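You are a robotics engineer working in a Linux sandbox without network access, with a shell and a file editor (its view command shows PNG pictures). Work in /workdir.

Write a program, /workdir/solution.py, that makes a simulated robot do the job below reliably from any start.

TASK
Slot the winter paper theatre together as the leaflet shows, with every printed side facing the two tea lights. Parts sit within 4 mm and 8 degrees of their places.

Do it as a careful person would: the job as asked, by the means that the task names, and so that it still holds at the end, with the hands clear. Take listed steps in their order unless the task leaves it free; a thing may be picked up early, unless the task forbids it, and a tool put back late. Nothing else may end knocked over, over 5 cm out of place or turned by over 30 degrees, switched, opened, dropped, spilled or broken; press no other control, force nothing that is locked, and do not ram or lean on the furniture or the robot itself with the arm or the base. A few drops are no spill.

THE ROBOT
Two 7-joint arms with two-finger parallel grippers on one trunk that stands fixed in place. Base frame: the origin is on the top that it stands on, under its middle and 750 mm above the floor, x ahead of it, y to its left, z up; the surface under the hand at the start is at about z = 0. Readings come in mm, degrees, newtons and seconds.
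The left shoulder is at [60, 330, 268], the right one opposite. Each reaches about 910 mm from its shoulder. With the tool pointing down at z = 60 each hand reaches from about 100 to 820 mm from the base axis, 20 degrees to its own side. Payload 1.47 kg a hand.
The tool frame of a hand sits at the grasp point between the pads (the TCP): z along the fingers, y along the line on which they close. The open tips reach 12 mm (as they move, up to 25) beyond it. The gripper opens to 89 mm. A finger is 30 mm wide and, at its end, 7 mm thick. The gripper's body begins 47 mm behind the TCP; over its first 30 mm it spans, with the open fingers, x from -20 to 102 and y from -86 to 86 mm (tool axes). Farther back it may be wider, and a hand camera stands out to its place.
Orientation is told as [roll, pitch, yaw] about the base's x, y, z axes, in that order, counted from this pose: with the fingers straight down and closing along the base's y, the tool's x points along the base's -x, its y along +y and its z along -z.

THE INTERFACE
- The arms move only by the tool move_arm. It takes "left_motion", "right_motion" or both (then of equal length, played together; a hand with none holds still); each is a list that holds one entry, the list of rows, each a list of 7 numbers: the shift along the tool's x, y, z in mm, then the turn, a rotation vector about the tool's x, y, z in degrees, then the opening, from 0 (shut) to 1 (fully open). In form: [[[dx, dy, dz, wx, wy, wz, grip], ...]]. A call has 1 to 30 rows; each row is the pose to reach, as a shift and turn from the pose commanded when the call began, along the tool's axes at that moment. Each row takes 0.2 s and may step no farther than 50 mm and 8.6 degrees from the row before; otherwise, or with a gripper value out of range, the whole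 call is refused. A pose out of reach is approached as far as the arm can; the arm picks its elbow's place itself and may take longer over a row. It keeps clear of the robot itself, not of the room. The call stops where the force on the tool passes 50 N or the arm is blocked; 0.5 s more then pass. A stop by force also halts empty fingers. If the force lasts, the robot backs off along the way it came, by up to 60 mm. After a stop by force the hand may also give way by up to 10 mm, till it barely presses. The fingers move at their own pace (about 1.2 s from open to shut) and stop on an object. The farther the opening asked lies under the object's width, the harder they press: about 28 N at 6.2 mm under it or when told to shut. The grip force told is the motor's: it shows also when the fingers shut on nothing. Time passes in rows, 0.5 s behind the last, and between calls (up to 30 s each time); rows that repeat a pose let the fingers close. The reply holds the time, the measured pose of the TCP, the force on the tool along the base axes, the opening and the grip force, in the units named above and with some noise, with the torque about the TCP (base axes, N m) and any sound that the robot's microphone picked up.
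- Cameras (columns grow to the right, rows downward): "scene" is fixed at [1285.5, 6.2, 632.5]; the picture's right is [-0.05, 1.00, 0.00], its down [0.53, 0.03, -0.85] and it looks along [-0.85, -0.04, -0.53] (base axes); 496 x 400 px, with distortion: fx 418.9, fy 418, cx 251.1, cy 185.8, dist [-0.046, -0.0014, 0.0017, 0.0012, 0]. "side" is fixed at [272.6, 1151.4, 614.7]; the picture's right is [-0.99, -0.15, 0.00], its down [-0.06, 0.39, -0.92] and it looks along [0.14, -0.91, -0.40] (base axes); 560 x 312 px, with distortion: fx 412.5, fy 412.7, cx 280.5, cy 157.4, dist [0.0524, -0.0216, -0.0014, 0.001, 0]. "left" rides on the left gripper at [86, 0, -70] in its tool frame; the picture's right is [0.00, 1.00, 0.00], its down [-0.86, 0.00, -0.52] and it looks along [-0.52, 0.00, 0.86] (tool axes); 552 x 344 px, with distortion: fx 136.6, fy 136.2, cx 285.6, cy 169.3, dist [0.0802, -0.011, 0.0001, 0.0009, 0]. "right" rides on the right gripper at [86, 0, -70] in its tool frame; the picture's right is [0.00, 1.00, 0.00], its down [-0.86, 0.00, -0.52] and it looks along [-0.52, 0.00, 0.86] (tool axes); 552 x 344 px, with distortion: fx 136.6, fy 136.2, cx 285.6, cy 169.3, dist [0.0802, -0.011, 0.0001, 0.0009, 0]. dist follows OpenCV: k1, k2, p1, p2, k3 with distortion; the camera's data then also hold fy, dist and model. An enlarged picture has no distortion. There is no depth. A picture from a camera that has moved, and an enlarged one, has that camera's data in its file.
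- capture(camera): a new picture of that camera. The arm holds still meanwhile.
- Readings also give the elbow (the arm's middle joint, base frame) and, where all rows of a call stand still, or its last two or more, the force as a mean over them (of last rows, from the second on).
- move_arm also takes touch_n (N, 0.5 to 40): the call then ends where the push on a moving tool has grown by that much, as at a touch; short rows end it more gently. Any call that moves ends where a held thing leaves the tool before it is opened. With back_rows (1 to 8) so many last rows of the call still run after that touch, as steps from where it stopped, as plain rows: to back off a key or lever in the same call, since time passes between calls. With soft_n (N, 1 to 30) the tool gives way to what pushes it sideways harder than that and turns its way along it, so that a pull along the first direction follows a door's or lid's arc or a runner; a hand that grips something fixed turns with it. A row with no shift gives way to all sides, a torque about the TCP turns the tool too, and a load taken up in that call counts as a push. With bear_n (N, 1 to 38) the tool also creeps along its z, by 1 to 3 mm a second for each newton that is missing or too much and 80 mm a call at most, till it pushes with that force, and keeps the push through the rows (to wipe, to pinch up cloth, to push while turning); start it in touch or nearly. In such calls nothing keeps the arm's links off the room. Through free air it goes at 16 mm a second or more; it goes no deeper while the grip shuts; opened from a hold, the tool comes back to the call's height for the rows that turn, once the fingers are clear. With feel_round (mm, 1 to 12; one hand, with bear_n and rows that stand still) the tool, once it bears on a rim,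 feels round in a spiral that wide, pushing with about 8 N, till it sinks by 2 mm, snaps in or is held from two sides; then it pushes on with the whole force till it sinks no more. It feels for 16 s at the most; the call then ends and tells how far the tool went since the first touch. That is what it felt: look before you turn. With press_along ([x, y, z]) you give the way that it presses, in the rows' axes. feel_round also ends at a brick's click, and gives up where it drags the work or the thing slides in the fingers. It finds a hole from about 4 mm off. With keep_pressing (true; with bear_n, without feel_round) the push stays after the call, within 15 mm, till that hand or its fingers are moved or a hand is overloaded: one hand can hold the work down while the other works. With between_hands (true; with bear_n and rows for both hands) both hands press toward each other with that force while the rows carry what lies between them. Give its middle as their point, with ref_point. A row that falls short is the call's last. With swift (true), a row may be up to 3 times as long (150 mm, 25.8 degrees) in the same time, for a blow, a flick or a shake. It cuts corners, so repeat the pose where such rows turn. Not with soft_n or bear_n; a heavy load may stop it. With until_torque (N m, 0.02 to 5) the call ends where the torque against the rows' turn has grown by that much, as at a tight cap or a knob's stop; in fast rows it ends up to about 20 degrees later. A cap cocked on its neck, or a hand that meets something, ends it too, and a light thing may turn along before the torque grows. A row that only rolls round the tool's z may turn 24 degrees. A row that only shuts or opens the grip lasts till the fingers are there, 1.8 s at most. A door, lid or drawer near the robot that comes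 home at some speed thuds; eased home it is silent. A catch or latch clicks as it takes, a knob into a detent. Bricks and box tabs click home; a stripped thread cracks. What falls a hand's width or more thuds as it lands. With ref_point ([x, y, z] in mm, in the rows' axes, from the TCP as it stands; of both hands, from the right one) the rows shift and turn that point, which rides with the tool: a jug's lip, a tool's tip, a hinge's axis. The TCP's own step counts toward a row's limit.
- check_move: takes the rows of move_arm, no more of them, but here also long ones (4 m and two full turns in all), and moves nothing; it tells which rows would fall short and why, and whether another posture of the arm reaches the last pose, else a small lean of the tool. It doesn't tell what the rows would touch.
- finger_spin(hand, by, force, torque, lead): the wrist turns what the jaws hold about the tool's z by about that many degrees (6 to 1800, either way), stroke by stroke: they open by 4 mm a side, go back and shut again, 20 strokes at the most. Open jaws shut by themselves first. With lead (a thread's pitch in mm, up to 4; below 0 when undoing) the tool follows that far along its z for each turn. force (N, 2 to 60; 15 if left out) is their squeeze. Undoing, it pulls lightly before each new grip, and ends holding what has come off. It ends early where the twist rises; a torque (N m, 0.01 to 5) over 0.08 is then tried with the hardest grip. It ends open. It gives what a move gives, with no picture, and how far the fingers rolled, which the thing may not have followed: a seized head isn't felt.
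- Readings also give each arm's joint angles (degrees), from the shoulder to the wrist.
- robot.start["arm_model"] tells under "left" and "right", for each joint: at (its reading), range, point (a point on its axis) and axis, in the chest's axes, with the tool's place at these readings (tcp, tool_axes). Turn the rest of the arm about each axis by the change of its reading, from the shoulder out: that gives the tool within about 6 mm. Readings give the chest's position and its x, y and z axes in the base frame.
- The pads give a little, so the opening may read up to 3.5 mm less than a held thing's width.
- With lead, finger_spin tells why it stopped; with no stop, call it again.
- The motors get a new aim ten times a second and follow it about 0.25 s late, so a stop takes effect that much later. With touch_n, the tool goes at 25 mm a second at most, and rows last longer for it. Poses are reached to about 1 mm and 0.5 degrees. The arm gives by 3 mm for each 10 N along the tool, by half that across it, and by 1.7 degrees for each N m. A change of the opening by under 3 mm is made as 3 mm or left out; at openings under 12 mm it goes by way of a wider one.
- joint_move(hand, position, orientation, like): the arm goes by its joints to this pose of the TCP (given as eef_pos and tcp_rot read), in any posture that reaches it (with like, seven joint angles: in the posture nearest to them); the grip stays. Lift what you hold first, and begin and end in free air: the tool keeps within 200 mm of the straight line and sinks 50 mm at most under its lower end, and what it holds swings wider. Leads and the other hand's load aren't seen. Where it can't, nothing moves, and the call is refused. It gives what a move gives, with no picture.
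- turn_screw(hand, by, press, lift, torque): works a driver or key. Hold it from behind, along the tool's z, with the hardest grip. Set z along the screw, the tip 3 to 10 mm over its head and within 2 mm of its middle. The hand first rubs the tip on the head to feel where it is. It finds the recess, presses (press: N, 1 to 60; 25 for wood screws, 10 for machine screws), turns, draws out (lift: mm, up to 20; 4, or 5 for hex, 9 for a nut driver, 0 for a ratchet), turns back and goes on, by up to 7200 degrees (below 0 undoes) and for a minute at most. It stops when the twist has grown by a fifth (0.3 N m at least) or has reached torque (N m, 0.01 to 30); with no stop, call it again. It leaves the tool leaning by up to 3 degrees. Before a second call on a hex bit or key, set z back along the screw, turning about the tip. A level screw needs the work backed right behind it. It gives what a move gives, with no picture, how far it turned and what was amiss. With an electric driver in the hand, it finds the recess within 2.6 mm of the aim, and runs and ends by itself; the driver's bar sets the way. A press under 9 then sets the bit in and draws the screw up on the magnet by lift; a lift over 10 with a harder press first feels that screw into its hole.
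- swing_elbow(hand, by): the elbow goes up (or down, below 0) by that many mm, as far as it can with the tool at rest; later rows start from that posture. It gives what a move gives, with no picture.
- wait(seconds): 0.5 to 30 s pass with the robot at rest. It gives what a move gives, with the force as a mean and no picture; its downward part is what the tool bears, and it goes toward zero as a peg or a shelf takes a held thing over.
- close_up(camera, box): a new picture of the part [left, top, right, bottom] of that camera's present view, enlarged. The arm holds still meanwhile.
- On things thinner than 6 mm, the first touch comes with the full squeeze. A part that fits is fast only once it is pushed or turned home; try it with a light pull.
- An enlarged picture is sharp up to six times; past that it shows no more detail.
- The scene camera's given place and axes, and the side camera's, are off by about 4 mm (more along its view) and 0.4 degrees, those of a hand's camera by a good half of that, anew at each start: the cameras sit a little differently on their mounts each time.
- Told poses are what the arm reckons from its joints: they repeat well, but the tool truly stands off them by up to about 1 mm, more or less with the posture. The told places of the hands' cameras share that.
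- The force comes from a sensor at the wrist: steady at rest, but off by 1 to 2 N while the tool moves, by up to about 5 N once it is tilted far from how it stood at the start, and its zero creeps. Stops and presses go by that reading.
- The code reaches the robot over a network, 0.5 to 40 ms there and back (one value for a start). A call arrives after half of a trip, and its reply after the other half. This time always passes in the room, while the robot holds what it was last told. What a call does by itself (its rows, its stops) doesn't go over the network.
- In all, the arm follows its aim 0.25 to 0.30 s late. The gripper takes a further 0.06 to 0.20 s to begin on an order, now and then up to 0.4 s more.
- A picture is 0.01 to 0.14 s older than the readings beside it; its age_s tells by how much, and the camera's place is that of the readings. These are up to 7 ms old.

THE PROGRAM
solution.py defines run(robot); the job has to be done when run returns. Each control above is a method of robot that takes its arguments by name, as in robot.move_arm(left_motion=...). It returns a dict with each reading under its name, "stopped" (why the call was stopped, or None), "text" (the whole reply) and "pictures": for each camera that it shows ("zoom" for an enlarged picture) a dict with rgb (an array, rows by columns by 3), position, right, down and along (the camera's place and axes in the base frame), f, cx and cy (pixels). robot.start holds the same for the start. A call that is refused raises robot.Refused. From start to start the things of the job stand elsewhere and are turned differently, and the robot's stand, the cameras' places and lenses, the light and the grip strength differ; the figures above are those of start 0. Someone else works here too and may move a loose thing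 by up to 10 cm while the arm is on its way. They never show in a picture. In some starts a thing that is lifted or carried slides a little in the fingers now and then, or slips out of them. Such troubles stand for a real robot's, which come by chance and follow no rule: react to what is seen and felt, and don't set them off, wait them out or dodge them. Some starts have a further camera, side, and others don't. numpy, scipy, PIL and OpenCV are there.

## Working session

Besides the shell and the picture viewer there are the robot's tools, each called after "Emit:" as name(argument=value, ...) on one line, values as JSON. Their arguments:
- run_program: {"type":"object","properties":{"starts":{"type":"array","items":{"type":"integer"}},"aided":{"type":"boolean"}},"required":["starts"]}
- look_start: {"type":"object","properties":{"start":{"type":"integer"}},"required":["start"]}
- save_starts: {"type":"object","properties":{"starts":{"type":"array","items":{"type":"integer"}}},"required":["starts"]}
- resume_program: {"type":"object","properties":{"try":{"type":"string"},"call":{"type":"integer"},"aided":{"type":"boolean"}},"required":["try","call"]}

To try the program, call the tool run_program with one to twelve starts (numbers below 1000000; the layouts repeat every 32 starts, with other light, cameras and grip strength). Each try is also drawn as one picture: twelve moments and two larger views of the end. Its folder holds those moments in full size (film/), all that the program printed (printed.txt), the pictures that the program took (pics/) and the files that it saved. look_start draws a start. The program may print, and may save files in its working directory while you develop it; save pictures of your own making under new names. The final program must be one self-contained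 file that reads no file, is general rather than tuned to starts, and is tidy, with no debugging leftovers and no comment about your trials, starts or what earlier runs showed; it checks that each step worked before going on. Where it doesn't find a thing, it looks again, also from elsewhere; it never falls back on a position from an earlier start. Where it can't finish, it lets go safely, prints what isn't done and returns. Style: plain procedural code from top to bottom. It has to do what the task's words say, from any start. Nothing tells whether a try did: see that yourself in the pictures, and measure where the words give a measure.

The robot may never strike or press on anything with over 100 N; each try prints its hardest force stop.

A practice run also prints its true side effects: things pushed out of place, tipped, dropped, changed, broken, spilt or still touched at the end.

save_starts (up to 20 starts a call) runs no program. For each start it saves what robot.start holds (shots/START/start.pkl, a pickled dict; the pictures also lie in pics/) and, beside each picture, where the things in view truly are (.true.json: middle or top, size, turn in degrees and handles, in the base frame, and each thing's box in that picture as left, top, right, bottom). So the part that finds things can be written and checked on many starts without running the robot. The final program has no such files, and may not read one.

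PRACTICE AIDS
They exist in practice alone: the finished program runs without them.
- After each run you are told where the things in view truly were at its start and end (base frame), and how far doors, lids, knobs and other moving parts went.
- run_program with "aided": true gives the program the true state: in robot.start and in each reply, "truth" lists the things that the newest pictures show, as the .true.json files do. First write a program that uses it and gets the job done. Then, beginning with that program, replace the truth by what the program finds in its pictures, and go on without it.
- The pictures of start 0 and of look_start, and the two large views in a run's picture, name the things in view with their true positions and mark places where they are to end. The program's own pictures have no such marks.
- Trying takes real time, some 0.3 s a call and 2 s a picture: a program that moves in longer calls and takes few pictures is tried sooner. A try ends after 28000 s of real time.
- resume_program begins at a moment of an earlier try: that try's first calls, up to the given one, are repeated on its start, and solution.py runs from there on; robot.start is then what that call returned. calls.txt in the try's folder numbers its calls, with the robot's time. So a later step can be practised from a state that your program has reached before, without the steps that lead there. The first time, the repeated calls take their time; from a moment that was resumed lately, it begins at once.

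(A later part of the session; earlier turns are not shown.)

Emit:
run_program(starts=[157,143,155,159,137,131,138,145,128,129,139,141], aided=true)

```text
start 157: the program ran to its end; ended at 928 s after 620 calls; force stops 0; side effects: none; picture: runs/049_start157/film.png
truly, at the start (base frame, mm): theatre stage middle [449.0, -69.0, 9.0], turned 131.0 degrees; curtain panel middle [751.0, -300.0, 61.0], turned 132.0 degrees; icicle panel middle [811.0, -244.0, 61.0], turned 132.0 degrees; forest panel middle [723.0, -325.0, 61.0], turned 132.0 degrees; hill panel middle [782.0, -271.0, 61.0], turned 132.0 degrees; night sky panel middle [693.0, -352.0, 61.0], turned 132.0 degrees; card cottage middle [257.0, 116.0, 37.0], turned 135.0 degrees; card deer middle [209.0, 164.0, 34.0], turned 135.0 degrees; card fox middle [269.0, 182.0, 29.0], turned 135.0 degrees; card snowman middle [226.0, 226.0, 34.0], turned 135.0 degrees; card sleigh middle [317.0, 134.0, 23.0], turned 135.0 degrees; notched comb middle [673.0, -212.0, 20.0], turned -138.0 degrees; battery tea light middle [252.0, 272.0, 23.0], turned 124.0 degrees; notched comb middle [649.0, -185.0, 20.0], turned -138.0 degrees; battery tea light middle [45.0, 79.0, 18.0], turned 132.0 degrees; star crest middle [194.0, 102.0, 28.0], turned 135.0 degrees
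truly, at the end (base frame, mm): theatre stage middle [448.0, -69.0, 9.0], turned 131.0 degrees; curtain panel middle [474.0, -46.0, 62.0], turned 131.0 degrees; icicle panel middle [452.0, -66.0, 62.0], turned 131.0 degrees; forest panel middle [429.0, -85.0, 62.0], turned 131.0 degrees; hill panel middle [407.0, -105.0, 62.0], turned 131.0 degrees; night sky panel middle [384.0, -125.0, 62.0], turned 131.0 degrees; card cottage middle [381.0, -99.0, 38.0], turned 131.0 degrees; card deer middle [430.0, -109.0, 35.0], turned 131.0 degrees; card fox middle [421.0, -54.0, 30.0], turned 131.0 degrees; card snowman middle [490.0, -86.0, 35.0], turned 131.0 degrees; card sleigh middle [500.0, -22.0, 24.0], turned 130.0 degrees; notched comb middle [387.0, -37.0, 117.0], turned 41.0 degrees; battery tea light middle [541.0, -70.0, 30.0], turned 175.0 degrees; notched comb middle [471.0, -133.0, 117.0], turned 41.0 degrees; battery tea light middle [460.0, 24.0, 30.0], turned -176.0 degrees; star crest middle [475.0, -46.0, 143.0], turned 131.0 degrees
The theatre is put together.
FINALE t 928.1 calls 620 seen 15 worst 0.8 odd {} []

start 143: the program ran to its end; ended at 968 s after 606 calls; force stops 0; side effects: none; picture: runs/049_start143/film.png
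truly, at the start (base frame, mm): theatre stage middle [420.0, -61.0, 9.0], turned -40.0 degrees; curtain panel middle [733.0, -289.0, 61.0], turned 131.0 degrees; icicle panel middle [795.0, -234.0, 61.0], turned 131.0 degrees; forest panel middle [705.0, -313.0, 61.0], turned 131.0 degrees; hill panel middle [765.0, -261.0, 61.0], turned 131.0 degrees; night sky panel middle [675.0, -340.0, 61.0], turned 131.0 degrees; card cottage middle [257.0, 116.0, 37.0], turned 135.0 degrees; card deer middle [209.0, 164.0, 34.0], turned 135.0 degrees; card fox middle [269.0, 182.0, 29.0], turned 135.0 degrees; card snowman middle [226.0, 226.0, 34.0], turned 135.0 degrees; card sleigh middle [317.0, 134.0, 23.0], turned 135.0 degrees; notched comb middle [657.0, -199.0, 20.0], turned -139.0 degrees; battery tea light middle [256.0, 287.0, 23.0], turned 124.0 degrees; notched comb middle [633.0, -172.0, 20.0], turned -139.0 degrees; battery tea light middle [62.0, 73.0, 18.0], turned -34.0 degrees; star crest middle [194.0, 102.0, 28.0], turned 135.0 degrees
truly, at the end (base frame, mm): theatre stage middle [439.0, -34.0, 9.0], turned -40.0 degrees; curtain panel middle [416.0, -61.0, 62.0], turned -40.0 degrees; icicle panel middle [436.0, -38.0, 62.0], turned -40.0 degrees; forest panel middle [455.0, -15.0, 62.0], turned -40.0 degrees; hill panel middle [474.0, 8.0, 62.0], turned -40.0 degrees; night sky panel middle [493.0, 31.0, 62.0], turned -40.0 degrees; card cottage middle [500.0, 6.0, 38.0], turned -40.0 degrees; card deer middle [451.0, 8.0, 35.0], turned -40.0 degrees; card fox middle [468.0, -45.0, 30.0], turned -40.0 degrees; card snowman middle [395.0, -24.0, 35.0], turned -40.0 degrees; card sleigh middle [395.0, -89.0, 24.0], turned -40.0 degrees; notched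 comb middle [504.0, -56.0, 117.0], turned -130.0 degrees; battery tea light middle [347.0, -48.0, 30.0], turned -36.0 degrees; notched comb middle [405.0, 26.0, 117.0], turned -130.0 degrees; battery tea light middle [442.0, -127.0, 30.0], turned -173.0 degrees; star crest middle [416.0, -61.0, 143.0], turned -39.0 degrees
The theatre is put together.
FINALE t 968.4 calls 606 seen 15 worst 1.0 odd {} []

start 155: the program ran to its end; ended at 1622 s after 902 calls; force stops 0; side effects: none; picture: runs/049_start155/film.png
truly, at the start (base frame, mm): theatre stage middle [518.0, -8.0, 9.0], turned -103.0 degrees; curtain panel middle [562.0, -331.0, 61.0], turned 87.0 degrees; icicle panel middle [644.0, -336.0, 61.0], turned 87.0 degrees; forest panel middle [524.0, -329.0, 61.0], turned 87.0 degrees; hill panel middle [604.0, -334.0, 61.0], turned 87.0 degrees; night sky panel middle [485.0, -327.0, 61.0], turned 87.0 degrees; card cottage middle [500.0, 239.0, 37.0], turned 90.0 degrees; card deer middle [501.0, 307.0, 34.0], turned 90.0 degrees; card fox middle [555.0, 277.0, 29.0], turned 90.0 degrees; card snowman middle [556.0, 338.0, 34.0], turned 90.0 degrees; card sleigh middle [555.0, 209.0, 23.0], turned 90.0 degrees; notched comb middle [571.0, -215.0, 20.0], turned 177.0 degrees; battery tea light middle [617.0, 262.0, 23.0], turned -142.0 degrees; notched comb middle [573.0, -178.0, 20.0], turned 177.0 degrees; battery tea light middle [536.0, 398.0, 23.0], turned 132.0 degrees; star crest middle [445.0, 274.0, 28.0], turned 90.0 degrees
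truly, at the end (base frame, mm): theatre stage middle [545.0, -5.0, 9.0], turned -105.0 degrees; curtain panel middle [511.0, 4.0, 62.0], turned -105.0 degrees; icicle panel middle [540.0, -4.0, 62.0], turned -105.0 degrees; forest panel middle [569.0, -12.0, 62.0], turned -105.0 degrees; hill panel middle [598.0, -20.0, 62.0], turned -105.0 degrees; night sky panel middle [627.0, -28.0, 62.0], turned -105.0 degrees; card cottage middle [607.0, -45.0, 38.0], turned -105.0 degrees; card deer middle [589.0, 1.0, 35.0], turned -106.0 degrees; card fox middle [547.0, -36.0, 30.0], turned -105.0 degrees; card snowman middle [537.0, 38.0, 35.0], turned -105.0 degrees; card sleigh middle [478.0, 12.0, 24.0], turned -106.0 degrees; notched comb middle [552.0, -74.0, 117.0], turned 165.0 degrees; battery tea light middle [494.0, 73.0, 30.0], turned -128.0 degrees; notched comb middle [586.0, 49.0, 117.0], turned 165.0 degrees; battery tea light middle [462.0, -46.0, 30.0], turned -113.0 degrees; star crest middle [511.0, 3.0, 143.0], turned -106.0 degrees
Slipped out of the fingers: the cottage.
The theatre is put together.
FINALE t 1621.9 calls 898 seen 15 worst 1.4 odd {} []

start 159: the program ran to its end; ended at 1486 s after 836 calls; force stops 0; side effects: none; picture: runs/049_start159/film.png
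truly, at the start (base frame, mm): theatre stage middle [578.0, -176.0, 9.0], turned 86.0 degrees; curtain panel middle [563.0, -567.0, 61.0], turned 88.0 degrees; icicle panel middle [646.0, -569.0, 61.0], turned 88.0 degrees; forest panel middle [526.0, -566.0, 61.0], turned 88.0 degrees; hill panel middle [606.0, -568.0, 61.0], turned 88.0 degrees; night sky panel middle [486.0, -565.0, 61.0], turned 88.0 degrees; card cottage middle [504.0, 44.0, 37.0], turned 95.0 degrees; card deer middle [498.0, 112.0, 34.0], turned 95.0 degrees; card fox middle [556.0, 87.0, 29.0], turned 95.0 degrees; card snowman middle [550.0, 149.0, 34.0], turned 95.0 degrees; card sleigh middle [561.0, 20.0, 23.0], turned 95.0 degrees; notched comb middle [569.0, -450.0, 20.0], turned 178.0 degrees; battery tea light middle [644.0, 45.0, 23.0], turned -82.0 degrees; notched comb middle [570.0, -413.0, 20.0], turned 178.0 degrees; battery tea light middle [638.0, 198.0, 23.0], turned 59.0 degrees; star crest middle [446.0, 74.0, 28.0], turned 95.0 degrees
truly, at the end (base frame, mm): theatre stage middle [542.0, -165.0, 9.0], turned 85.0 degrees; curtain panel middle [577.0, -168.0, 62.0], turned 85.0 degrees; icicle panel middle [547.0, -165.0, 62.0], turned 85.0 degrees; forest panel middle [517.0, -162.0, 62.0], turned 85.0 degrees; hill panel middle [487.0, -160.0, 62.0], turned 85.0 degrees; night sky panel middle [457.0, -157.0, 62.0], turned 85.0 degrees; card cottage middle [474.0, -137.0, 38.0], turned 85.0 degrees; card deer middle [500.0, -179.0, 35.0], turned 85.0 degrees; card fox middle [535.0, -135.0, 30.0], turned 84.0 degrees; card snowman middle [558.0, -207.0, 35.0], turned 85.0 degrees; card sleigh middle [612.0, -170.0, 24.0], turned 85.0 degrees; notched comb middle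 [523.0, -99.0, 117.0], turned 175.0 degrees; battery tea light middle [605.0, -233.0, 30.0], turned 145.0 degrees; notched comb middle [511.0, -226.0, 117.0], turned -5.0 degrees; battery tea light middle [617.0, -110.0, 30.0], turned 164.0 degrees; star crest middle [577.0, -168.0, 143.0], turned 85.0 degrees
Slipped out of the fingers: the first comb.
Slipped out of the fingers: the first tea light.
The theatre is put together.
FINALE t 1485.8 calls 834 seen 15 worst 1.0 odd {} []

start 137: the program ran to its end; ended at 1148 s after 693 calls; force stops 0; side effects: none; picture: runs/049_start137/film.png
truly, at the start (base frame, mm): theatre stage middle [581.0, -207.0, 9.0], turned 69.0 degrees; curtain panel middle [569.0, -560.0, 61.0], turned 93.0 degrees; icicle panel middle [652.0, -556.0, 61.0], turned 93.0 degrees; forest panel middle [532.0, -563.0, 61.0], turned 93.0 degrees; hill panel middle [612.0, -558.0, 61.0], turned 93.0 degrees; night sky panel middle [492.0, -565.0, 61.0], turned 93.0 degrees; card cottage middle [514.0, 50.0, 37.0], turned 90.0 degrees; card deer middle [514.0, 118.0, 34.0], turned 90.0 degrees; card fox middle [569.0, 88.0, 29.0], turned 90.0 degrees; card snowman middle [569.0, 150.0, 34.0], turned 90.0 degrees; card sleigh middle [569.0, 21.0, 23.0], turned 90.0 degrees; notched comb middle [565.0, -444.0, 20.0], turned -177.0 degrees; battery tea light middle [339.0, 67.0, 18.0], turned 128.0 degrees; notched comb middle [563.0, -407.0, 20.0], turned -177.0 degrees; battery tea light middle [657.0, 209.0, 23.0], turned -45.0 degrees; star crest middle [459.0, 85.0, 28.0], turned 90.0 degrees
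truly, at the end (base frame, mm): theatre stage middle [546.0, -213.0, 9.0], turned 69.0 degrees; curtain panel middle [579.0, -225.0, 62.0], turned 69.0 degrees; icicle panel middle [551.0, -215.0, 62.0], turned 69.0 degrees; forest panel middle [523.0, -204.0, 62.0], turned 69.0 degrees; hill panel middle [495.0, -193.0, 62.0], turned 69.0 degrees; night sky panel middle [467.0, -183.0, 62.0], turned 69.0 degrees; card cottage middle [489.0, -168.0, 38.0], turned 69.0 degrees; card deer middle [502.0, -216.0, 35.0], turned 69.0 degrees; card fox middle [547.0, -182.0, 30.0], turned 69.0 degrees; card snowman middle [551.0, -257.0, 35.0], turned 69.0 degrees; card sleigh middle [612.0, -237.0, 24.0], turned 69.0 degrees; notched comb middle [546.0, -144.0, 117.0], turned 159.0 degrees; battery tea light middle [579.0, -103.0, 18.0], turned -30.0 degrees; notched comb middle [501.0, -264.0, 117.0], turned 159.0 degrees; battery tea light middle [590.0, -296.0, 30.0], turned 24.0 degrees; star crest middle [579.0, -225.0, 143.0], turned 69.0 degrees
Slipped out of the fingers: the curtain.
Slipped out of the fingers: the curtain.
Slipped out of the fingers: the second tea light.
UNFINISHED the second tea light lies where no hand can take it
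The theatre is put together.
FINALE t 1148.4 calls 690 seen 14 worst 1.1 odd {} ['the second tea light lies where no hand can take it']

start 131: the program ran to its end; ended at 1185 s after 711 calls; force stops 0; side effects: none; picture: runs/049_start131/film.png
truly, at the start (base frame, mm): theatre stage middle [495.0, 4.0, 9.0], turned -96.0 degrees; curtain panel middle [540.0, -392.0, 61.0], turned 80.0 degrees; icicle panel middle [621.0, -406.0, 61.0], turned 80.0 degrees; forest panel middle [502.0, -385.0, 61.0], turned 80.0 degrees; hill panel middle [581.0, -399.0, 61.0], turned 80.0 degrees; night sky panel middle [463.0, -378.0, 61.0], turned 80.0 degrees; card cottage middle [515.0, 245.0, 37.0], turned 98.0 degrees; card deer middle [505.0, 313.0, 34.0], turned 98.0 degrees; card fox middle [563.0, 291.0, 29.0], turned 98.0 degrees; card snowman middle [554.0, 352.0, 34.0], turned 98.0 degrees; card sleigh middle [573.0, 225.0, 23.0], turned 98.0 degrees; notched comb middle [562.0, -277.0, 20.0], turned 170.0 degrees; battery tea light middle [475.0, 406.0, 23.0], turned -108.0 degrees; notched comb middle [568.0, -240.0, 20.0], turned 170.0 degrees; battery tea light middle [626.0, 269.0, 23.0], turned 155.0 degrees; star crest middle [455.0, 272.0, 28.0], turned 98.0 degrees
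truly, at the end (base frame, mm): theatre stage middle [537.0, 5.0, 9.0], turned -97.0 degrees; curtain panel middle [502.0, 9.0, 62.0], turned -97.0 degrees; icicle panel middle [531.0, 5.0, 62.0], turned -97.0 degrees; forest panel middle [561.0, 2.0, 62.0], turned -97.0 degrees; hill panel middle [591.0, -2.0, 62.0], turned -97.0 degrees; night sky panel middle [621.0, -5.0, 62.0], turned -97.0 degrees; card cottage middle [603.0, -26.0, 38.0], turned -97.0 degrees; card deer middle [578.0, 18.0, 35.0], turned -97.0 degrees; card fox middle [543.0, -26.0, 30.0], turned -97.0 degrees; card snowman middle [522.0, 47.0, 35.0], turned -97.0 degrees; card sleigh middle [467.0, 12.0, 24.0], turned -97.0 degrees; notched comb middle [554.0, -62.0, 117.0], turned 173.0 degrees; battery tea light middle [474.0, 75.0, 30.0], turned -25.0 degrees; notched comb middle [569.0, 65.0, 117.0], turned 173.0 degrees; battery tea light middle [460.0, -48.0, 30.0], turned -103.0 degrees; star crest middle [502.0, 9.0, 143.0], turned -97.0 degrees
Slipped out of the fingers: the sleigh.
The theatre is put together.
FINALE t 1184.9 calls 710 seen 15 worst 1.4 odd {} []

start 138: the program ran to its end; ended at 1227 s after 753 calls; force stops 0; side effects: none; picture: runs/049_start138/film.png
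truly, at the start (base frame, mm): theatre stage middle [490.0, 166.0, 9.0], turned -93.0 degrees; curtain panel middle [557.0, -190.0, 61.0], turned 85.0 degrees; icicle panel middle [639.0, -197.0, 61.0], turned 85.0 degrees; forest panel middle [520.0, -187.0, 61.0], turned 85.0 degrees; hill panel middle [600.0, -194.0, 61.0], turned 85.0 degrees; night sky panel middle [480.0, -183.0, 61.0], turned 85.0 degrees; card cottage middle [511.0, 406.0, 37.0], turned 89.0 degrees; card deer middle [513.0, 474.0, 34.0], turned 89.0 degrees; card fox middle [567.0, 444.0, 29.0], turned 89.0 degrees; card snowman middle [568.0, 505.0, 34.0], turned 89.0 degrees; card sleigh middle [566.0, 376.0, 23.0], turned 89.0 degrees; notched comb middle [570.0, -74.0, 20.0], turned 175.0 degrees; battery tea light middle [636.0, 525.0, 23.0], turned 134.0 degrees; notched comb middle [573.0, -37.0, 20.0], turned 175.0 degrees; battery tea light middle [620.0, 425.0, 23.0], turned 83.0 degrees; star crest middle [457.0, 442.0, 28.0], turned 89.0 degrees
truly, at the end (base frame, mm): theatre stage middle [527.0, 170.0, 9.0], turned -93.0 degrees; curtain panel middle [492.0, 172.0, 62.0], turned -93.0 degrees; icicle panel middle [522.0, 170.0, 62.0], turned -93.0 degrees; forest panel middle [552.0, 169.0, 62.0], turned -93.0 degrees; hill panel middle [582.0, 167.0, 62.0], turned -93.0 degrees; night sky panel middle [612.0, 166.0, 62.0], turned -93.0 degrees; card cottage middle [596.0, 145.0, 38.0], turned -93.0 degrees; card deer middle [568.0, 186.0, 35.0], turned -93.0 degrees; card fox middle [536.0, 140.0, 30.0], turned -93.0 degrees; card snowman middle [509.0, 211.0, 35.0], turned -93.0 degrees; card sleigh middle [457.0, 173.0, 24.0], turned -92.0 degrees; notched comb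 middle [549.0, 105.0, 117.0], turned 177.0 degrees; battery tea light middle [460.0, 235.0, 30.0], turned -138.0 degrees; notched comb middle [555.0, 233.0, 117.0], turned 177.0 degrees; battery tea light middle [454.0, 112.0, 30.0], turned 170.0 degrees; star crest middle [492.0, 171.0, 143.0], turned -93.0 degrees
The theatre is put together.
FINALE t 1227.3 calls 751 seen 15 worst 1.2 odd {} []

start 145: the program ran to its end; ended at 1119 s after 676 calls; force stops 0; side effects: none; picture: runs/049_start145/film.png
truly, at the start (base frame, mm): theatre stage middle [511.0, -236.0, 9.0], turned -56.0 degrees; curtain panel middle [551.0, -608.0, 61.0], turned 85.0 degrees; icicle panel middle [633.0, -616.0, 61.0], turned 85.0 degrees; forest panel middle [513.0, -604.0, 61.0], turned 85.0 degrees; hill panel middle [593.0, -612.0, 61.0], turned 85.0 degrees; night sky panel middle [473.0, -601.0, 61.0], turned 85.0 degrees; card cottage middle [514.0, 50.0, 37.0], turned 90.0 degrees; card deer middle [514.0, 118.0, 34.0], turned 90.0 degrees; card fox middle [569.0, 88.0, 29.0], turned 90.0 degrees; card snowman middle [569.0, 150.0, 34.0], turned 90.0 degrees; card sleigh middle [569.0, 21.0, 23.0], turned 90.0 degrees; notched comb middle [564.0, -492.0, 20.0], turned 175.0 degrees; battery tea light middle [611.0, 41.0, 23.0], turned 96.0 degrees; notched comb middle [568.0, -455.0, 20.0], turned 175.0 degrees; battery tea light middle [657.0, 124.0, 23.0], turned 85.0 degrees; star crest middle [459.0, 85.0, 28.0], turned 90.0 degrees
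truly, at the end (base frame, mm): theatre stage middle [514.0, -188.0, 9.0], turned -46.0 degrees; curtain panel middle [489.0, -212.0, 62.0], turned -46.0 degrees; icicle panel middle [510.0, -192.0, 62.0], turned -46.0 degrees; forest panel middle [532.0, -171.0, 62.0], turned -46.0 degrees; hill panel middle [554.0, -150.0, 62.0], turned -46.0 degrees; night sky panel middle [575.0, -130.0, 62.0], turned -46.0 degrees; card cottage middle [580.0, -156.0, 38.0], turned -46.0 degrees; card deer middle [531.0, -147.0, 35.0], turned -47.0 degrees; card fox middle [541.0, -202.0, 30.0], turned -47.0 degrees; card snowman middle [471.0, -173.0, 35.0], turned -46.0 degrees; card sleigh middle [464.0, -237.0, 24.0], turned -46.0 degrees; notched comb middle [576.0, -217.0, 117.0], turned -137.0 degrees; battery tea light middle [420.0, -192.0, 30.0], turned -170.0 degrees; notched comb middle [488.0, -125.0, 117.0], turned -137.0 degrees; battery tea light middle [506.0, -282.0, 30.0], turned 99.0 degrees; star crest middle [488.0, -212.0, 143.0], turned -47.0 degrees
Slipped out of the fingers: the cottage.
Slipped out of the fingers: the night sky.
The theatre is put together.
FINALE t 1118.6 calls 674 seen 15 worst 1.1 odd {} []

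start 128: the program ran to its end; ended at 1088 s after 684 calls; force stops 0; side effects: none; picture: runs/049_start128/film.png
truly, at the start (base frame, mm): theatre stage middle [468.0, -37.0, 9.0], turned 24.0 degrees; curtain panel middle [703.0, -288.0, 61.0], turned 138.0 degrees; icicle panel middle [759.0, -227.0, 61.0], turned 138.0 degrees; forest panel middle [678.0, -316.0, 61.0], turned 138.0 degrees; hill panel middle [732.0, -257.0, 61.0], turned 138.0 degrees; night sky panel middle [651.0, -345.0, 61.0], turned 138.0 degrees; card cottage middle [257.0, 116.0, 37.0], turned 135.0 degrees; card deer middle [209.0, 164.0, 34.0], turned 135.0 degrees; card fox middle [269.0, 182.0, 29.0], turned 135.0 degrees; card snowman middle [226.0, 226.0, 34.0], turned 135.0 degrees; card sleigh middle [317.0, 134.0, 23.0], turned 135.0 degrees; notched comb middle [618.0, -207.0, 20.0], turned -132.0 degrees; battery tea light middle [360.0, 190.0, 23.0], turned 135.0 degrees; notched comb middle [591.0, -183.0, 20.0], turned -132.0 degrees; battery tea light middle [257.0, 313.0, 23.0], turned -90.0 degrees; star crest middle [194.0, 102.0, 28.0], turned 135.0 degrees
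truly, at the end (base frame, mm): theatre stage middle [480.0, -28.0, 9.0], turned 25.0 degrees; curtain panel middle [495.0, -60.0, 62.0], turned 25.0 degrees; icicle panel middle [482.0, -33.0, 62.0], turned 25.0 degrees; forest panel middle [469.0, -5.0, 62.0], turned 25.0 degrees; hill panel middle [457.0, 22.0, 62.0], turned 25.0 degrees; night sky panel middle [444.0, 49.0, 62.0], turned 25.0 degrees; card cottage middle [470.0, 45.0, 38.0], turned 25.0 degrees; card deer middle [447.0, 1.0, 35.0], turned 25.0 degrees; card fox middle [502.0, -7.0, 30.0], turned 25.0 degrees; card snowman middle [452.0, -63.0, 35.0], turned 25.0 degrees; card sleigh middle [510.0, -91.0, 24.0], turned 25.0 degrees; notched comb middle [528.0, 22.0, 117.0], turned 115.0 degrees; battery tea light middle [566.0, -65.0, 30.0], turned 140.0 degrees; notched comb middle [412.0, -33.0, 117.0], turned 115.0 degrees; battery tea light middle [454.0, -117.0, 30.0], turned -20.0 degrees; star crest middle [495.0, -60.0, 143.0], turned 25.0 degrees
Slipped out of the fingers: the first tea light.
The theatre is put together.
FINALE t 1088.3 calls 683 seen 15 worst 1.0 odd {} []

start 129: the program ran to its end; ended at 1276 s after 761 calls; force stops 0; side effects: none; picture: runs/049_start129/film.png
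truly, at the start (base frame, mm): theatre stage middle [575.0, -13.0, 9.0], turned -14.0 degrees; curtain panel middle [561.0, -357.0, 61.0], turned 90.0 degrees; icicle panel middle [644.0, -358.0, 61.0], turned 90.0 degrees; forest panel middle [524.0, -357.0, 61.0], turned 90.0 degrees; hill panel middle [604.0, -358.0, 61.0], turned 90.0 degrees; night sky panel middle [484.0, -357.0, 61.0], turned 90.0 degrees; card cottage middle [505.0, 238.0, 37.0], turned 92.0 degrees; card deer middle [503.0, 306.0, 34.0], turned 92.0 degrees; card fox middle [559.0, 278.0, 29.0], turned 92.0 degrees; card snowman middle [557.0, 340.0, 34.0], turned 92.0 degrees; card sleigh middle [561.0, 211.0, 23.0], turned 92.0 degrees; notched comb middle [565.0, -240.0, 20.0], turned 180.0 degrees; battery tea light middle [467.0, 402.0, 23.0], turned 65.0 degrees; notched comb middle [565.0, -203.0, 20.0], turned 180.0 degrees; battery tea light middle [650.0, 282.0, 23.0], turned 46.0 degrees; star crest middle [449.0, 271.0, 28.0], turned 92.0 degrees
truly, at the end (base frame, mm): theatre stage middle [575.0, -12.0, 9.0], turned -14.0 degrees; curtain panel middle [566.0, -46.0, 62.0], turned -14.0 degrees; icicle panel middle [574.0, -17.0, 62.0], turned -14.0 degrees; forest panel middle [581.0, 12.0, 62.0], turned -14.0 degrees; hill panel middle [589.0, 41.0, 62.0], turned -14.0 degrees; night sky panel middle [596.0, 70.0, 62.0], turned -14.0 degrees; card cottage middle [506.0, 238.0, 37.0], turned 92.0 degrees; card deer middle [568.0, 32.0, 35.0], turned -14.0 degrees; card fox middle [606.0, -9.0, 30.0], turned -14.0 degrees; card snowman middle [531.0, -21.0, 35.0], turned -14.0 degrees; card sleigh middle [559.0, -80.0, 24.0], turned -14.0 degrees; notched comb middle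 [643.0, -3.0, 117.0], turned -104.0 degrees; battery tea light middle [498.0, -64.0, 30.0], turned 11.0 degrees; notched comb middle [519.0, 28.0, 117.0], turned -104.0 degrees; battery tea light middle [618.0, -94.0, 30.0], turned 111.0 degrees; star crest middle [567.0, -46.0, 143.0], turned -14.0 degrees
Slipped out of the fingers: the cottage.
UNFINISHED the cottage cannot be found
Slipped out of the fingers: the snowman.
The theatre is put together.
FINALE t 1275.9 calls 759 seen 14 worst 1.3 odd {} ['the cottage cannot be found']

start 139: the program ran to its end; ended at 951 s after 619 calls; force stops 0; side effects: none; picture: runs/049_start139/film.png
truly, at the start (base frame, mm): theatre stage middle [489.0, -63.0, 9.0], turned -7.0 degrees; curtain panel middle [551.0, -448.0, 61.0], turned 82.0 degrees; icicle panel middle [633.0, -460.0, 61.0], turned 82.0 degrees; forest panel middle [514.0, -442.0, 61.0], turned 82.0 degrees; hill panel middle [593.0, -454.0, 61.0], turned 82.0 degrees; night sky panel middle [474.0, -437.0, 61.0], turned 82.0 degrees; card cottage middle [514.0, 150.0, 37.0], turned 90.0 degrees; card deer middle [514.0, 218.0, 34.0], turned 90.0 degrees; card fox middle [569.0, 188.0, 29.0], turned 90.0 degrees; card snowman middle [569.0, 250.0, 34.0], turned 90.0 degrees; card sleigh middle [569.0, 121.0, 23.0], turned 90.0 degrees; notched comb middle [570.0, -332.0, 20.0], turned 172.0 degrees; battery tea light middle [617.0, 297.0, 23.0], turned -140.0 degrees; notched comb middle [576.0, -296.0, 20.0], turned 172.0 degrees; battery tea light middle [617.0, 202.0, 23.0], turned 10.0 degrees; star crest middle [459.0, 185.0, 28.0], turned 90.0 degrees
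truly, at the end (base frame, mm): theatre stage middle [491.0, -63.0, 9.0], turned -7.0 degrees; curtain panel middle [487.0, -98.0, 62.0], turned -7.0 degrees; icicle panel middle [491.0, -69.0, 62.0], turned -7.0 degrees; forest panel middle [494.0, -39.0, 62.0], turned -7.0 degrees; hill panel middle [498.0, -9.0, 62.0], turned -7.0 degrees; night sky panel middle [502.0, 21.0, 62.0], turned -7.0 degrees; card cottage middle [522.0, 3.0, 38.0], turned -7.0 degrees; card deer middle [479.0, -22.0, 35.0], turned -7.0 degrees; card fox middle [522.0, -57.0, 30.0], turned -7.0 degrees; card snowman middle [449.0, -78.0, 35.0], turned -7.0 degrees; card sleigh middle [484.0, -133.0, 24.0], turned -7.0 degrees; notched comb middle [558.0, -46.0, 117.0], turned -97.0 degrees; battery tea light middle [544.0, -140.0, 30.0], turned 34.0 degrees; notched comb middle [431.0, -31.0, 117.0], turned 83.0 degrees; battery tea light middle [421.0, -125.0, 30.0], turned -16.0 degrees; star crest middle [487.0, -98.0, 143.0], turned -7.0 degrees
The theatre is put together.
FINALE t 950.8 calls 619 seen 15 worst 1.4 odd {} []

start 141: the program ran to its end; ended at 1387 s after 830 calls; force stops 0; side effects: none; picture: runs/049_start141/film.png
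truly, at the start (base frame, mm): theatre stage middle [513.0, -234.0, 9.0], turned 12.0 degrees; curtain panel middle [541.0, -599.0, 61.0], turned 85.0 degrees; icicle panel middle [623.0, -607.0, 61.0], turned 85.0 degrees; forest panel middle [503.0, -595.0, 61.0], turned 85.0 degrees; hill panel middle [583.0, -603.0, 61.0], turned 85.0 degrees; night sky panel middle [463.0, -591.0, 61.0], turned 85.0 degrees; card cottage middle [514.0, 50.0, 37.0], turned 90.0 degrees; card deer middle [514.0, 118.0, 34.0], turned 90.0 degrees; card fox middle [569.0, 88.0, 29.0], turned 90.0 degrees; card snowman middle [569.0, 150.0, 34.0], turned 90.0 degrees; card sleigh middle [569.0, 21.0, 23.0], turned 90.0 degrees; notched comb middle [554.0, -483.0, 20.0], turned 175.0 degrees; battery tea light middle [345.0, 70.0, 18.0], turned 167.0 degrees; notched comb middle [558.0, -446.0, 20.0], turned 175.0 degrees; battery tea light middle [635.0, 207.0, 23.0], turned 30.0 degrees; star crest middle [459.0, 85.0, 28.0], turned 90.0 degrees
truly, at the end (base frame, mm): theatre stage middle [514.0, -233.0, 9.0], turned 19.0 degrees; curtain panel middle [525.0, -266.0, 62.0], turned 19.0 degrees; icicle panel middle [516.0, -238.0, 62.0], turned 19.0 degrees; forest panel middle [506.0, -209.0, 62.0], turned 19.0 degrees; hill panel middle [496.0, -181.0, 62.0], turned 19.0 degrees; night sky panel middle [486.0, -153.0, 62.0], turned 19.0 degrees; card cottage middle [512.0, -160.0, 38.0], turned 19.0 degrees; card deer middle [484.0, -201.0, 35.0], turned 19.0 degrees; card fox middle [539.0, -214.0, 30.0], turned 19.0 degrees; card snowman middle [482.0, -265.0, 35.0], turned 19.0 degrees; card sleigh middle [537.0, -299.0, 24.0], turned 19.0 degrees; notched comb middle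 [566.0, -188.0, 117.0], turned -71.0 degrees; battery tea light middle [595.0, -279.0, 30.0], turned -65.0 degrees; notched comb middle [445.0, -230.0, 117.0], turned 109.0 degrees; battery tea light middle [477.0, -319.0, 30.0], turned 30.0 degrees; star crest middle [525.0, -266.0, 143.0], turned 19.0 degrees
Slipped out of the fingers: the second tea light.
The theatre is put together.
FINALE t 1387.1 calls 829 seen 15 worst 2.6 odd {'first tea light': ([-2.0, 1.7, 0.5], 0, 11.0)} []
```

```bash
cd /workdir; sed -n '/== cottage/,/== deer/p' runs/049_start129/log.txt | cut -c1-200; ls runs/049_start129 | grep '^s0' | head -20; echo; sed -n '/== second tea light/,$p' runs/049_start137/log.txt | cut -c1-200
```

```text
  80 == cottage call 80 t 131.5
  80 cottage left merit 29 grasp [  0.   0.  57.   0.   0. 180.]
  84    measure figure rack [ 0.46 -2.16 -0.97 -0.51] z 0.2 0.96 183 183
  86    measure figure rack [-0.23 -0.1   0.17  0.04] z 0.37 0.93 133 133
  89    gripped [ 0.3 -0.3 -0.4  0.3  0.   0.2] 2.7 24.6
  91 Slipped out of the fingers: the cottage.
 105    found cottage [505. 239.   2.   2.  -0.  92.] 0.19 4
 118    found cottage [439. 340.   3.  30.  65. -98.] 0.13 4
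 133    found cottage [503. 239.   2.   4.   0.  95.] 0.12 4
 133 UNFINISHED the cottage cannot be found
 133 == deer call 133 t 243.3
s0105_found_cottage.jpg
s0105_found_cottage.pkl
s0118_found_cottage.jpg
s0118_found_cottage.pkl
s0133_found_cottage.jpg
s0133_found_cottage.pkl
s0214_found_snowman.jpg
s0214_found_snowman.pkl
s0219_close_snowman.jpg
s0219_close_snowman.pkl
s0240_found_snowman.jpg
s0240_found_snowman.pkl
s0245_close_snowman.jpg
s0245_close_snowman.pkl
s0266_found_snowman.jpg
s0266_found_snowman.pkl
s0271_close_snowman.jpg
s0271_close_snowman.pkl
s0284_held_snowman.jpg
s0284_held_snowman.pkl

 613 == second tea light call 613 t 1022.6
 613 second tea light right merit 26 grasp [ -0. -12.  35.  16. -16.  89.]
 620    measure second tea light [-1.62 -0.73 -0.  ] 0.83 48
 622    measure second tea light [14.46  9.23  0.  ] 0.0 48
 631    light second tea light [337. 146.   3.] 0.72
 631 second tea light right merit 26 grasp [ -0. -12.  35.  16. -16.  89.]
 639    measure second tea light [-0.27  2.05 -0.01] 0.84 48
 641    measure second tea light [ 0.05 -0.01 -0.  ] 0.82 48
 644    gripped [ 0.7  0.7 -0.  -0.2  0.1  0.2] 35.6 10.9
 647    [ lifted [0.2 0.7 0.1] yaw -56 tilt 0 ] w 35.6 call 647
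 647    deliver second tea light right stage [ 62. -70.] [[20.]]
 648 Slipped out of the fingers: the second tea light.
 669    fallen second tea light [ 580. -104.   -1.    0.    0.    0.] 0 0.89
 669    stand up second tea light -107.0 67.5 -6.0 stage
 669 UNFINISHED the second tea light lies where no hand can take it
 673    measure stage [-0.16  0.11 -0.42 -0.03] z -0.05 0.94 148 148
 675    measure stage [ 0.12 -0.19 -0.25  0.01] z -0.3 0.92 147 147
 677    lean moon crest [0. 0.] 0.65
 678    leans nights:-0.5/0 hill:-0.2/0 forest:-0.3/0 icicle:-0.4/0 curtai:-0.1/0 firstc:-1.1/0 second:-0.5/0 starcr:-0.1/0
 682    measure stage [0.08 0.28 0.63 0.06] z 0.33 0.96 168 168
 684    measure stage [ 0.16 -0.   -0.18 -0.05] z 0.14 0.93 168 168
 686    lean star crest [0. 0.] 0.42
 687    leans nights:-0.5/0 hill:-0.2/0 forest:-0.3/0 icicle:-0.4/0 curtai:-0.1/0 firstc:-1.1/0 second:-0.5/0 starcr:-0.1/0
 687 The theatre is put together.
 690 FINALE t 1148.4 calls 690 seen 14 worst 1.1 odd {} ['the second tea light lies where no hand can take it']
```

```bash
cd /workdir && cat src/57_loose.py
```

```text
# ---------------------------------------------------------------- finding a card that lies or hangs anyhow

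SURE = 0.2  # the least support at which a card counts as seen
SEARCHES = ((0, 130), (60, 200), (30, 320))  # from which side a search begins, and how far it reaches


@cache
def depth_map(name):
    """How deep each point of the card's plane lies inside its outline, in steps of 0.25 mm from (-110, -35)."""
    mask = np.zeros((720, 880), np.uint8)
    cv2.fillPoly(mask, [np.int32((corners + [110, 35]) * 32) for corners in SHAPES[name]], 1, shift=3)
    return (cv2.distanceTransform(mask, cv2.DIST_L2, 5) - cv2.distanceTransform(1 - mask, cv2.DIST_L2, 5)) / 4


def depth_inside(name, points):
    """How deep the points, in the card's frame, lie inside its outline; below 0 outside it."""
    columns, rows = np.moveaxis(np.clip(np.rint((points[..., ::2] + [110, 35]) * 4), 0, [879, 719]).astype(int), -1, 0)
    return depth_map(name)[rows, columns]


def card_edges(name, width, count):
    """Samples of the card's outline that have `width` mm of free space beside them: each with its point, its
    direction, and a point up to that far inside."""
    edges = np.concatenate([outline(np.insert(np.r_[corners, corners[:1]], 1, 0, 1), BRIGHTER, 1, (0, -1, 0))
                            for corners in SHAPES[name]])
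    edges = edges[depth_inside(name, edges[:, 0] + width * edges[:, 1]) < -0.6 * width]
    edges = edges[np.linspace(0, len(edges) - 1, count).astype(int)]
    inward = edges[:, None, 0] - np.linspace(0.2, 1, 5)[:, None] * width * edges[:, None, 1]
    return np.float32([edges[:, 0], edges[:, 2], inward[range(count), depth_inside(name, inward).argmax(1)]])


def scenery(without):
    """All that is known to be there: each thing's name, a box round it, and for a card its pose."""
    leaflet, *pole = fixed_boxes()
    found = [(name, each, None) for name, each in grounds() + [("paper", leaflet)] + [("robot", each) for each in pole]]
    for hand in HANDS:
        boxes = hand_boxes(tool_pose(hand), grip_width(hand))
        found += [("robot", each, None) for each in boxes[:3] + boxes[4:]]
    for name in sorted(state["parts"].keys() - {without}):
        frame = part_pose(name)
        found += [(name, each, frame if name in CARDS else None) for each in part_boxes(name, frame)]
    return found


def render(view, things):
    """For each pixel, how far along the view the nearest of the things is, and its number."""
    height, width = view["rgb"].shape[:2]
    rows, columns = np.mgrid[0.5:height:2, 0.5:width:2]
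    rays = np.dstack([columns - view["cx"], rows - view["cy"], np.full(rows.shape, view["f"])]) / view["f"]
    rays, eye = rays @ view["pose"][:3, :3].T, view["pose"][:3, 3]
    distances, numbers = np.full(rows.shape, 3000.0), np.full(rows.shape, -1)
    for number, (name, each, frame) in enumerate(things):
        start, ways = (eye - each[:3, 3]) @ each[:3, :3], np.moveaxis(rays @ each[:3, :3], 2, 0) + 1e-9
        middles, halves = -start[:, None, None] / ways, each[3, :3, None, None] / np.abs(ways)
        enter, leave = (middles - halves).max(0), (middles + halves).min(0)
        hit = (enter < leave) & (enter > 0) & (enter < distances)
        if frame is not None:
            passing = eye + np.linspace(enter[hit], leave[hit], 7)[..., None] * rays[hit]
            hit[hit] = (depth_inside(name, at(inv(frame), passing)) > 0).any(0)
        distances[hit], numbers[hit] = enter[hit], number
    return [each.repeat(2, 0).repeat(2, 1)[:height, :width] for each in (distances, numbers)]


def likelihood(tones, name):
    """How likely the thing of that name is to show in these tones."""
    total = 0.02
    for *mean, colour, brightness in PAINTS[name]:
        spreads = np.float32([colour, colour, brightness])
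        squares = (((tones - np.float32(mean)) / spreads) ** 2).sum(-1)
        total = total + (1 + squares / 6) ** -4.5 / (15 * spreads.prod() * len(PAINTS[name]))
    return total


def sighting(view, name):
    """The view with a map of two layers: how much each pixel looks like that card rather than like what should be
    there otherwise, and how far away that is."""
    things = scenery(name)
    distances, numbers = render(view, things)
    names, tones = np.array([thing[0] for thing in things] + ["paper"])[numbers], tones_of(view)
    whites = [(tones - PAINTS[ground][0][:3])[::5, ::5][names[::5, ::5] == ground]
              for ground in ("table", "tray", "stage", "wood", "paper")]
    tones -= commonest(np.concatenate(whites + [tones[-1, :1]]))
    expected = 0.2 + sum(cv2.GaussianBlur(np.float32(names == each), (0, 0), 1.5) * likelihood(tones, each)
                         for each in np.unique(names))
    own = likelihood(tones, name)
    return {**view, "tones": tones, "map": np.float32(np.dstack([own / (own + expected), distances]))}


def held_sighting(view, name, margin):
    """The same for a held card, before any background: how much each pixel looks like what shows where the card
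    should be, rather than like what shows more than `margin` mm from there."""
    frame, tones = part_pose(name), tones_of(view)
    distances, _ = render(view, scenery(name))
    inside = render(view, [(name, each, frame) for each in part_boxes(name, frame)])[0] < distances
    pixels = margin * view["f"] / at(inv(view["pose"]), middle_of(name))[2]
    outside = cv2.distanceTransform(np.uint8(~inside), cv2.DIST_L2, 5) > pixels
    bins = (120, 120, 60)
    cells = np.ravel_multi_index(np.int32((tones + [1.2, 1.2, 0]) * [50, 50, 10]).transpose(2, 0, 1), bins, "clip")
    shares = [np.bincount(cells[mask], minlength=np.prod(bins)) / (mask.sum() + 1) for mask in (inside, outside)]
    own, rest = (gaussian_filter(share.reshape(bins), 1.2).ravel()[cells] for share in shares)
    return {**view, "tones": tones, "map": np.float32(np.dstack([own / (own + rest + 1e-6), distances]))}


def blurred(sightings, spot, width):
    """The sightings with their likeness blurred over about `width` mm at the spot."""
    found = []
    for each in sightings:
        sigma = max(0.3, width * each["f"] / at(inv(each["pose"]), spot)[2])
        values = cv2.GaussianBlur(each["map"][..., 0], (0, 0), sigma)
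        found.append({**each, "map": np.dstack([values, each["map"][..., 1]])})
    return found


def likeness(view, points):
    """How much the points look like the card, and whether they lie in front of all that is known."""
    values, distances = np.moveaxis(sample(view, view["map"], points), -1, 0)
    return values, points @ np.float32(view["pose"][:3, 2]) < distances + view["pose"][:3, 3] @ view["pose"][:3, 2] + 2


def facing(view, frames):
    """The cosine at which the view sees the fronts of cards at these poses; below 0 for their backs."""
    ways = frames[:, :3, 3] + 20 * frames[:, :3, 2] - view["pose"][:3, 3]
    return (ways * frames[:, :3, 1]).sum(1) / norm(ways, axis=1)


def match(sightings, frames, edges, width):
    """For each pose of the card, how much more its inside looks like it than what lies just past its silhouette."""
    turns, shifts = np.float32(frames[:, :3, :3]), np.float32(frames[:, None, :3, 3])
    points, alongs, inside = edges
    total = 0
    for view in sightings:
        rays = points - (np.float32(view["pose"][:3, 3]) - shifts) @ turns
        outward = np.cross(rays, alongs) * np.sign(rays[..., 1:2]) / norm(rays, axis=2, keepdims=True)
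        lengths = norm(outward, axis=2, keepdims=True)
        outside = points + outward * (width / lengths)
        outside[..., 1] += 1.5 * np.sign(outward[..., 1])
        inner, open_to_view = likeness(view, inside @ turns.swapaxes(1, 2) + shifts)
        outer, _ = likeness(view, outside @ turns.swapaxes(1, 2) + shifts)
        total += (lengths[..., 0] * open_to_view * (inner * (1.3 - outer) - 0.3 - 0.3 * outer)).mean(1)
    return total / len(sightings)


def print_match(sightings, name, frames):
    """For each pose of the card, how well its print shows where it should; below 0 where it is missing."""
    if name not in PRINTS:
        return np.zeros(len(frames))
    spots, sign, step = PRINTS[name]
    points = np.array([at(frame, np.insert(np.r_[spots, spots + step, spots - step], 1, -1.5, 1)) for frame in frames])
    total = 0
    for view in sightings:
        spot, *beside = np.split(sign * sample(view, view["tones"], points)[..., 2], 3, 1)
        shows = np.clip((spot - np.maximum(*beside)) / 0.12, 0, 1)
        open_to_view = likeness(view, points)[1][:, :len(spots)]
        total += np.maximum(facing(view, frames), 0) * (open_to_view * (shows - 0.4)).mean(1)
    return total / len(sightings)


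def climb(sightings, name, frames, sizes, keep, free=np.eye(6)):
    """Lets each pose of the card creep toward a better match, in steps of these sizes; the best `keep` of them with
    their scores. The matrix `free` keeps of each step what may change."""
    random, radius = np.random.default_rng(0), CARDS[name]["width"] / 3 + CARDS[name]["height"] / 3
    spot = at(frames[0], [0, 0, CARDS[name]["height"] / 2])
    for size in sizes:
        width = 0.6 + 0.6 * size
        edges = card_edges(name, width, 60 if size > 1.5 else 150)
        count = 3000 // len(frames) + 5
        steps = random.normal(size=(len(frames) * count, 6))
        steps = size * random.uniform(0.2, 1, (len(steps), 1)) * steps @ free
        steps[::count] = 0
        moves = np.tile(np.eye(4), (len(steps), 1, 1))
        moves[:, :3, :3] = Rotation.from_rotvec(steps[:, 3:] / radius).as_matrix()
        pivots = random.choice(edges[2], len(steps))
        moves[:, :3, 3] = steps[:, :3] * 0.6 + pivots - (moves[:, :3, :3] @ pivots[..., None])[..., 0]
        tried = frames.repeat(count, 0) @ moves
        scores = match(blurred(sightings, spot, 0.3 * size), tried, edges, width).reshape(len(frames), count)
        frames, scores = tried.reshape(-1, count, 4, 4)[range(len(frames)), scores.argmax(1)], scores.max(1)
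    order = np.argsort(-scores)[:keep]
    return frames[order], scores[order]


def flipped(name, frames):
    """These poses of the card, and the same turned over in each of three ways."""
    middle = pose(z=CARDS[name]["height"] / 2)
    return np.concatenate([frames @ middle @ turn @ inv(middle)
                           for turn in (np.eye(4), pose(yaw=180), pose(pitch=180), pose(roll=180))])


def first_guesses(sightings, name, spot, reach):
    """Poses of the card, mostly lying or standing, that pass through places which look like it in all views."""
    random, count = np.random.default_rng(0), 9000
    places = grid(span(reach, 5), span(reach, 5), np.arange(2, 150, 5)).reshape(-1, 30, 3) + [*spot[:2], 0]
    seen, total = 0, 0
    for sharp, wide in zip(blurred(sightings, spot, 2.5), blurred(sightings, spot, 30)):
        values, open_to_view = likeness(sharp, np.float32(places))
        seen += open_to_view
        total += open_to_view * np.log(np.maximum(values - 0.7 * likeness(wide, np.float32(places))[0], 0.02) / 0.1)
    weights = (np.exp(total) * (seen >= 2)).ravel() ** 0.5
    anchors = random.choice(places.reshape(-1, 3), count, p=weights / weights.sum())
    angles = random.uniform(-180, 180, (count, 3))
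    angles[::3, 1] = random.choice([-90, 90], count // 3) + random.normal(0, 8, count // 3)
    angles[1::3, 1] = random.choice([-90, 90], count // 3) + random.normal(0, 30, count // 3)
    angles[2::6, 0] = 0
    frames = np.tile(np.eye(4), (count, 1, 1))
    frames[:, :3, :3] = Rotation.from_euler("yxz", angles, degrees=True).as_matrix()
    anchored = random.choice(card_edges(name, 8, 60)[2], count)
    frames[:, :3, 3] = anchors - (frames[:, :3, :3] @ anchored[..., None])[..., 0]
    scores = match(blurred(sightings, spot, 3), frames, card_edges(name, 9, 40), 9)
    return frames[np.argsort(-scores)[:400]]


def support_for(sightings, name, frame):
    """How well the sightings bear out the card at that pose: near 0 or below where they do not."""
    return match(sightings, frame[None], card_edges(name, 2.5, 150), 2.5)[0]


def find_card(sightings, name, spot, reach, likely):
    """The pose that fits the card best: within `reach` of the spot, or near one of the likely poses."""
    frames, _ = climb(sightings, name, first_guesses(sightings, name, spot, reach), (12, 9, 9), 100)
    frames, _ = climb(sightings, name, frames, (9, 6, 6, 4), 16)
    frames, _ = climb(sightings, name, flipped(name, frames), (6, 4, 4, 2.5, 2.5), 8)
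    return refit(sightings, name, np.r_[flipped(name, frames), likely], 2.5)


def refit(sightings, name, frames, size, free=np.eye(6)):
    """The pose that fits the card best within some `size` mm of one of the frames."""
    frames, _ = climb(sightings, name, np.array(frames), np.geomspace(size, 1, 6), 10, free)
    frames, scores = climb(sightings, name, frames, (1, 0.7, 0.5, 0.3), 10, free)
    return frames[(scores + 0.3 * print_match(sightings, name, frames)).argmax()]


def surroundings(name):
    """Points round the card, for a picture that shows all of it."""
    half, height = CARDS[name]["width"] / 2 + 30, CARDS[name]["height"]
    return at(part_pose(name), grid([-half, half], [-30, 30], [-30, height + 30]))
```

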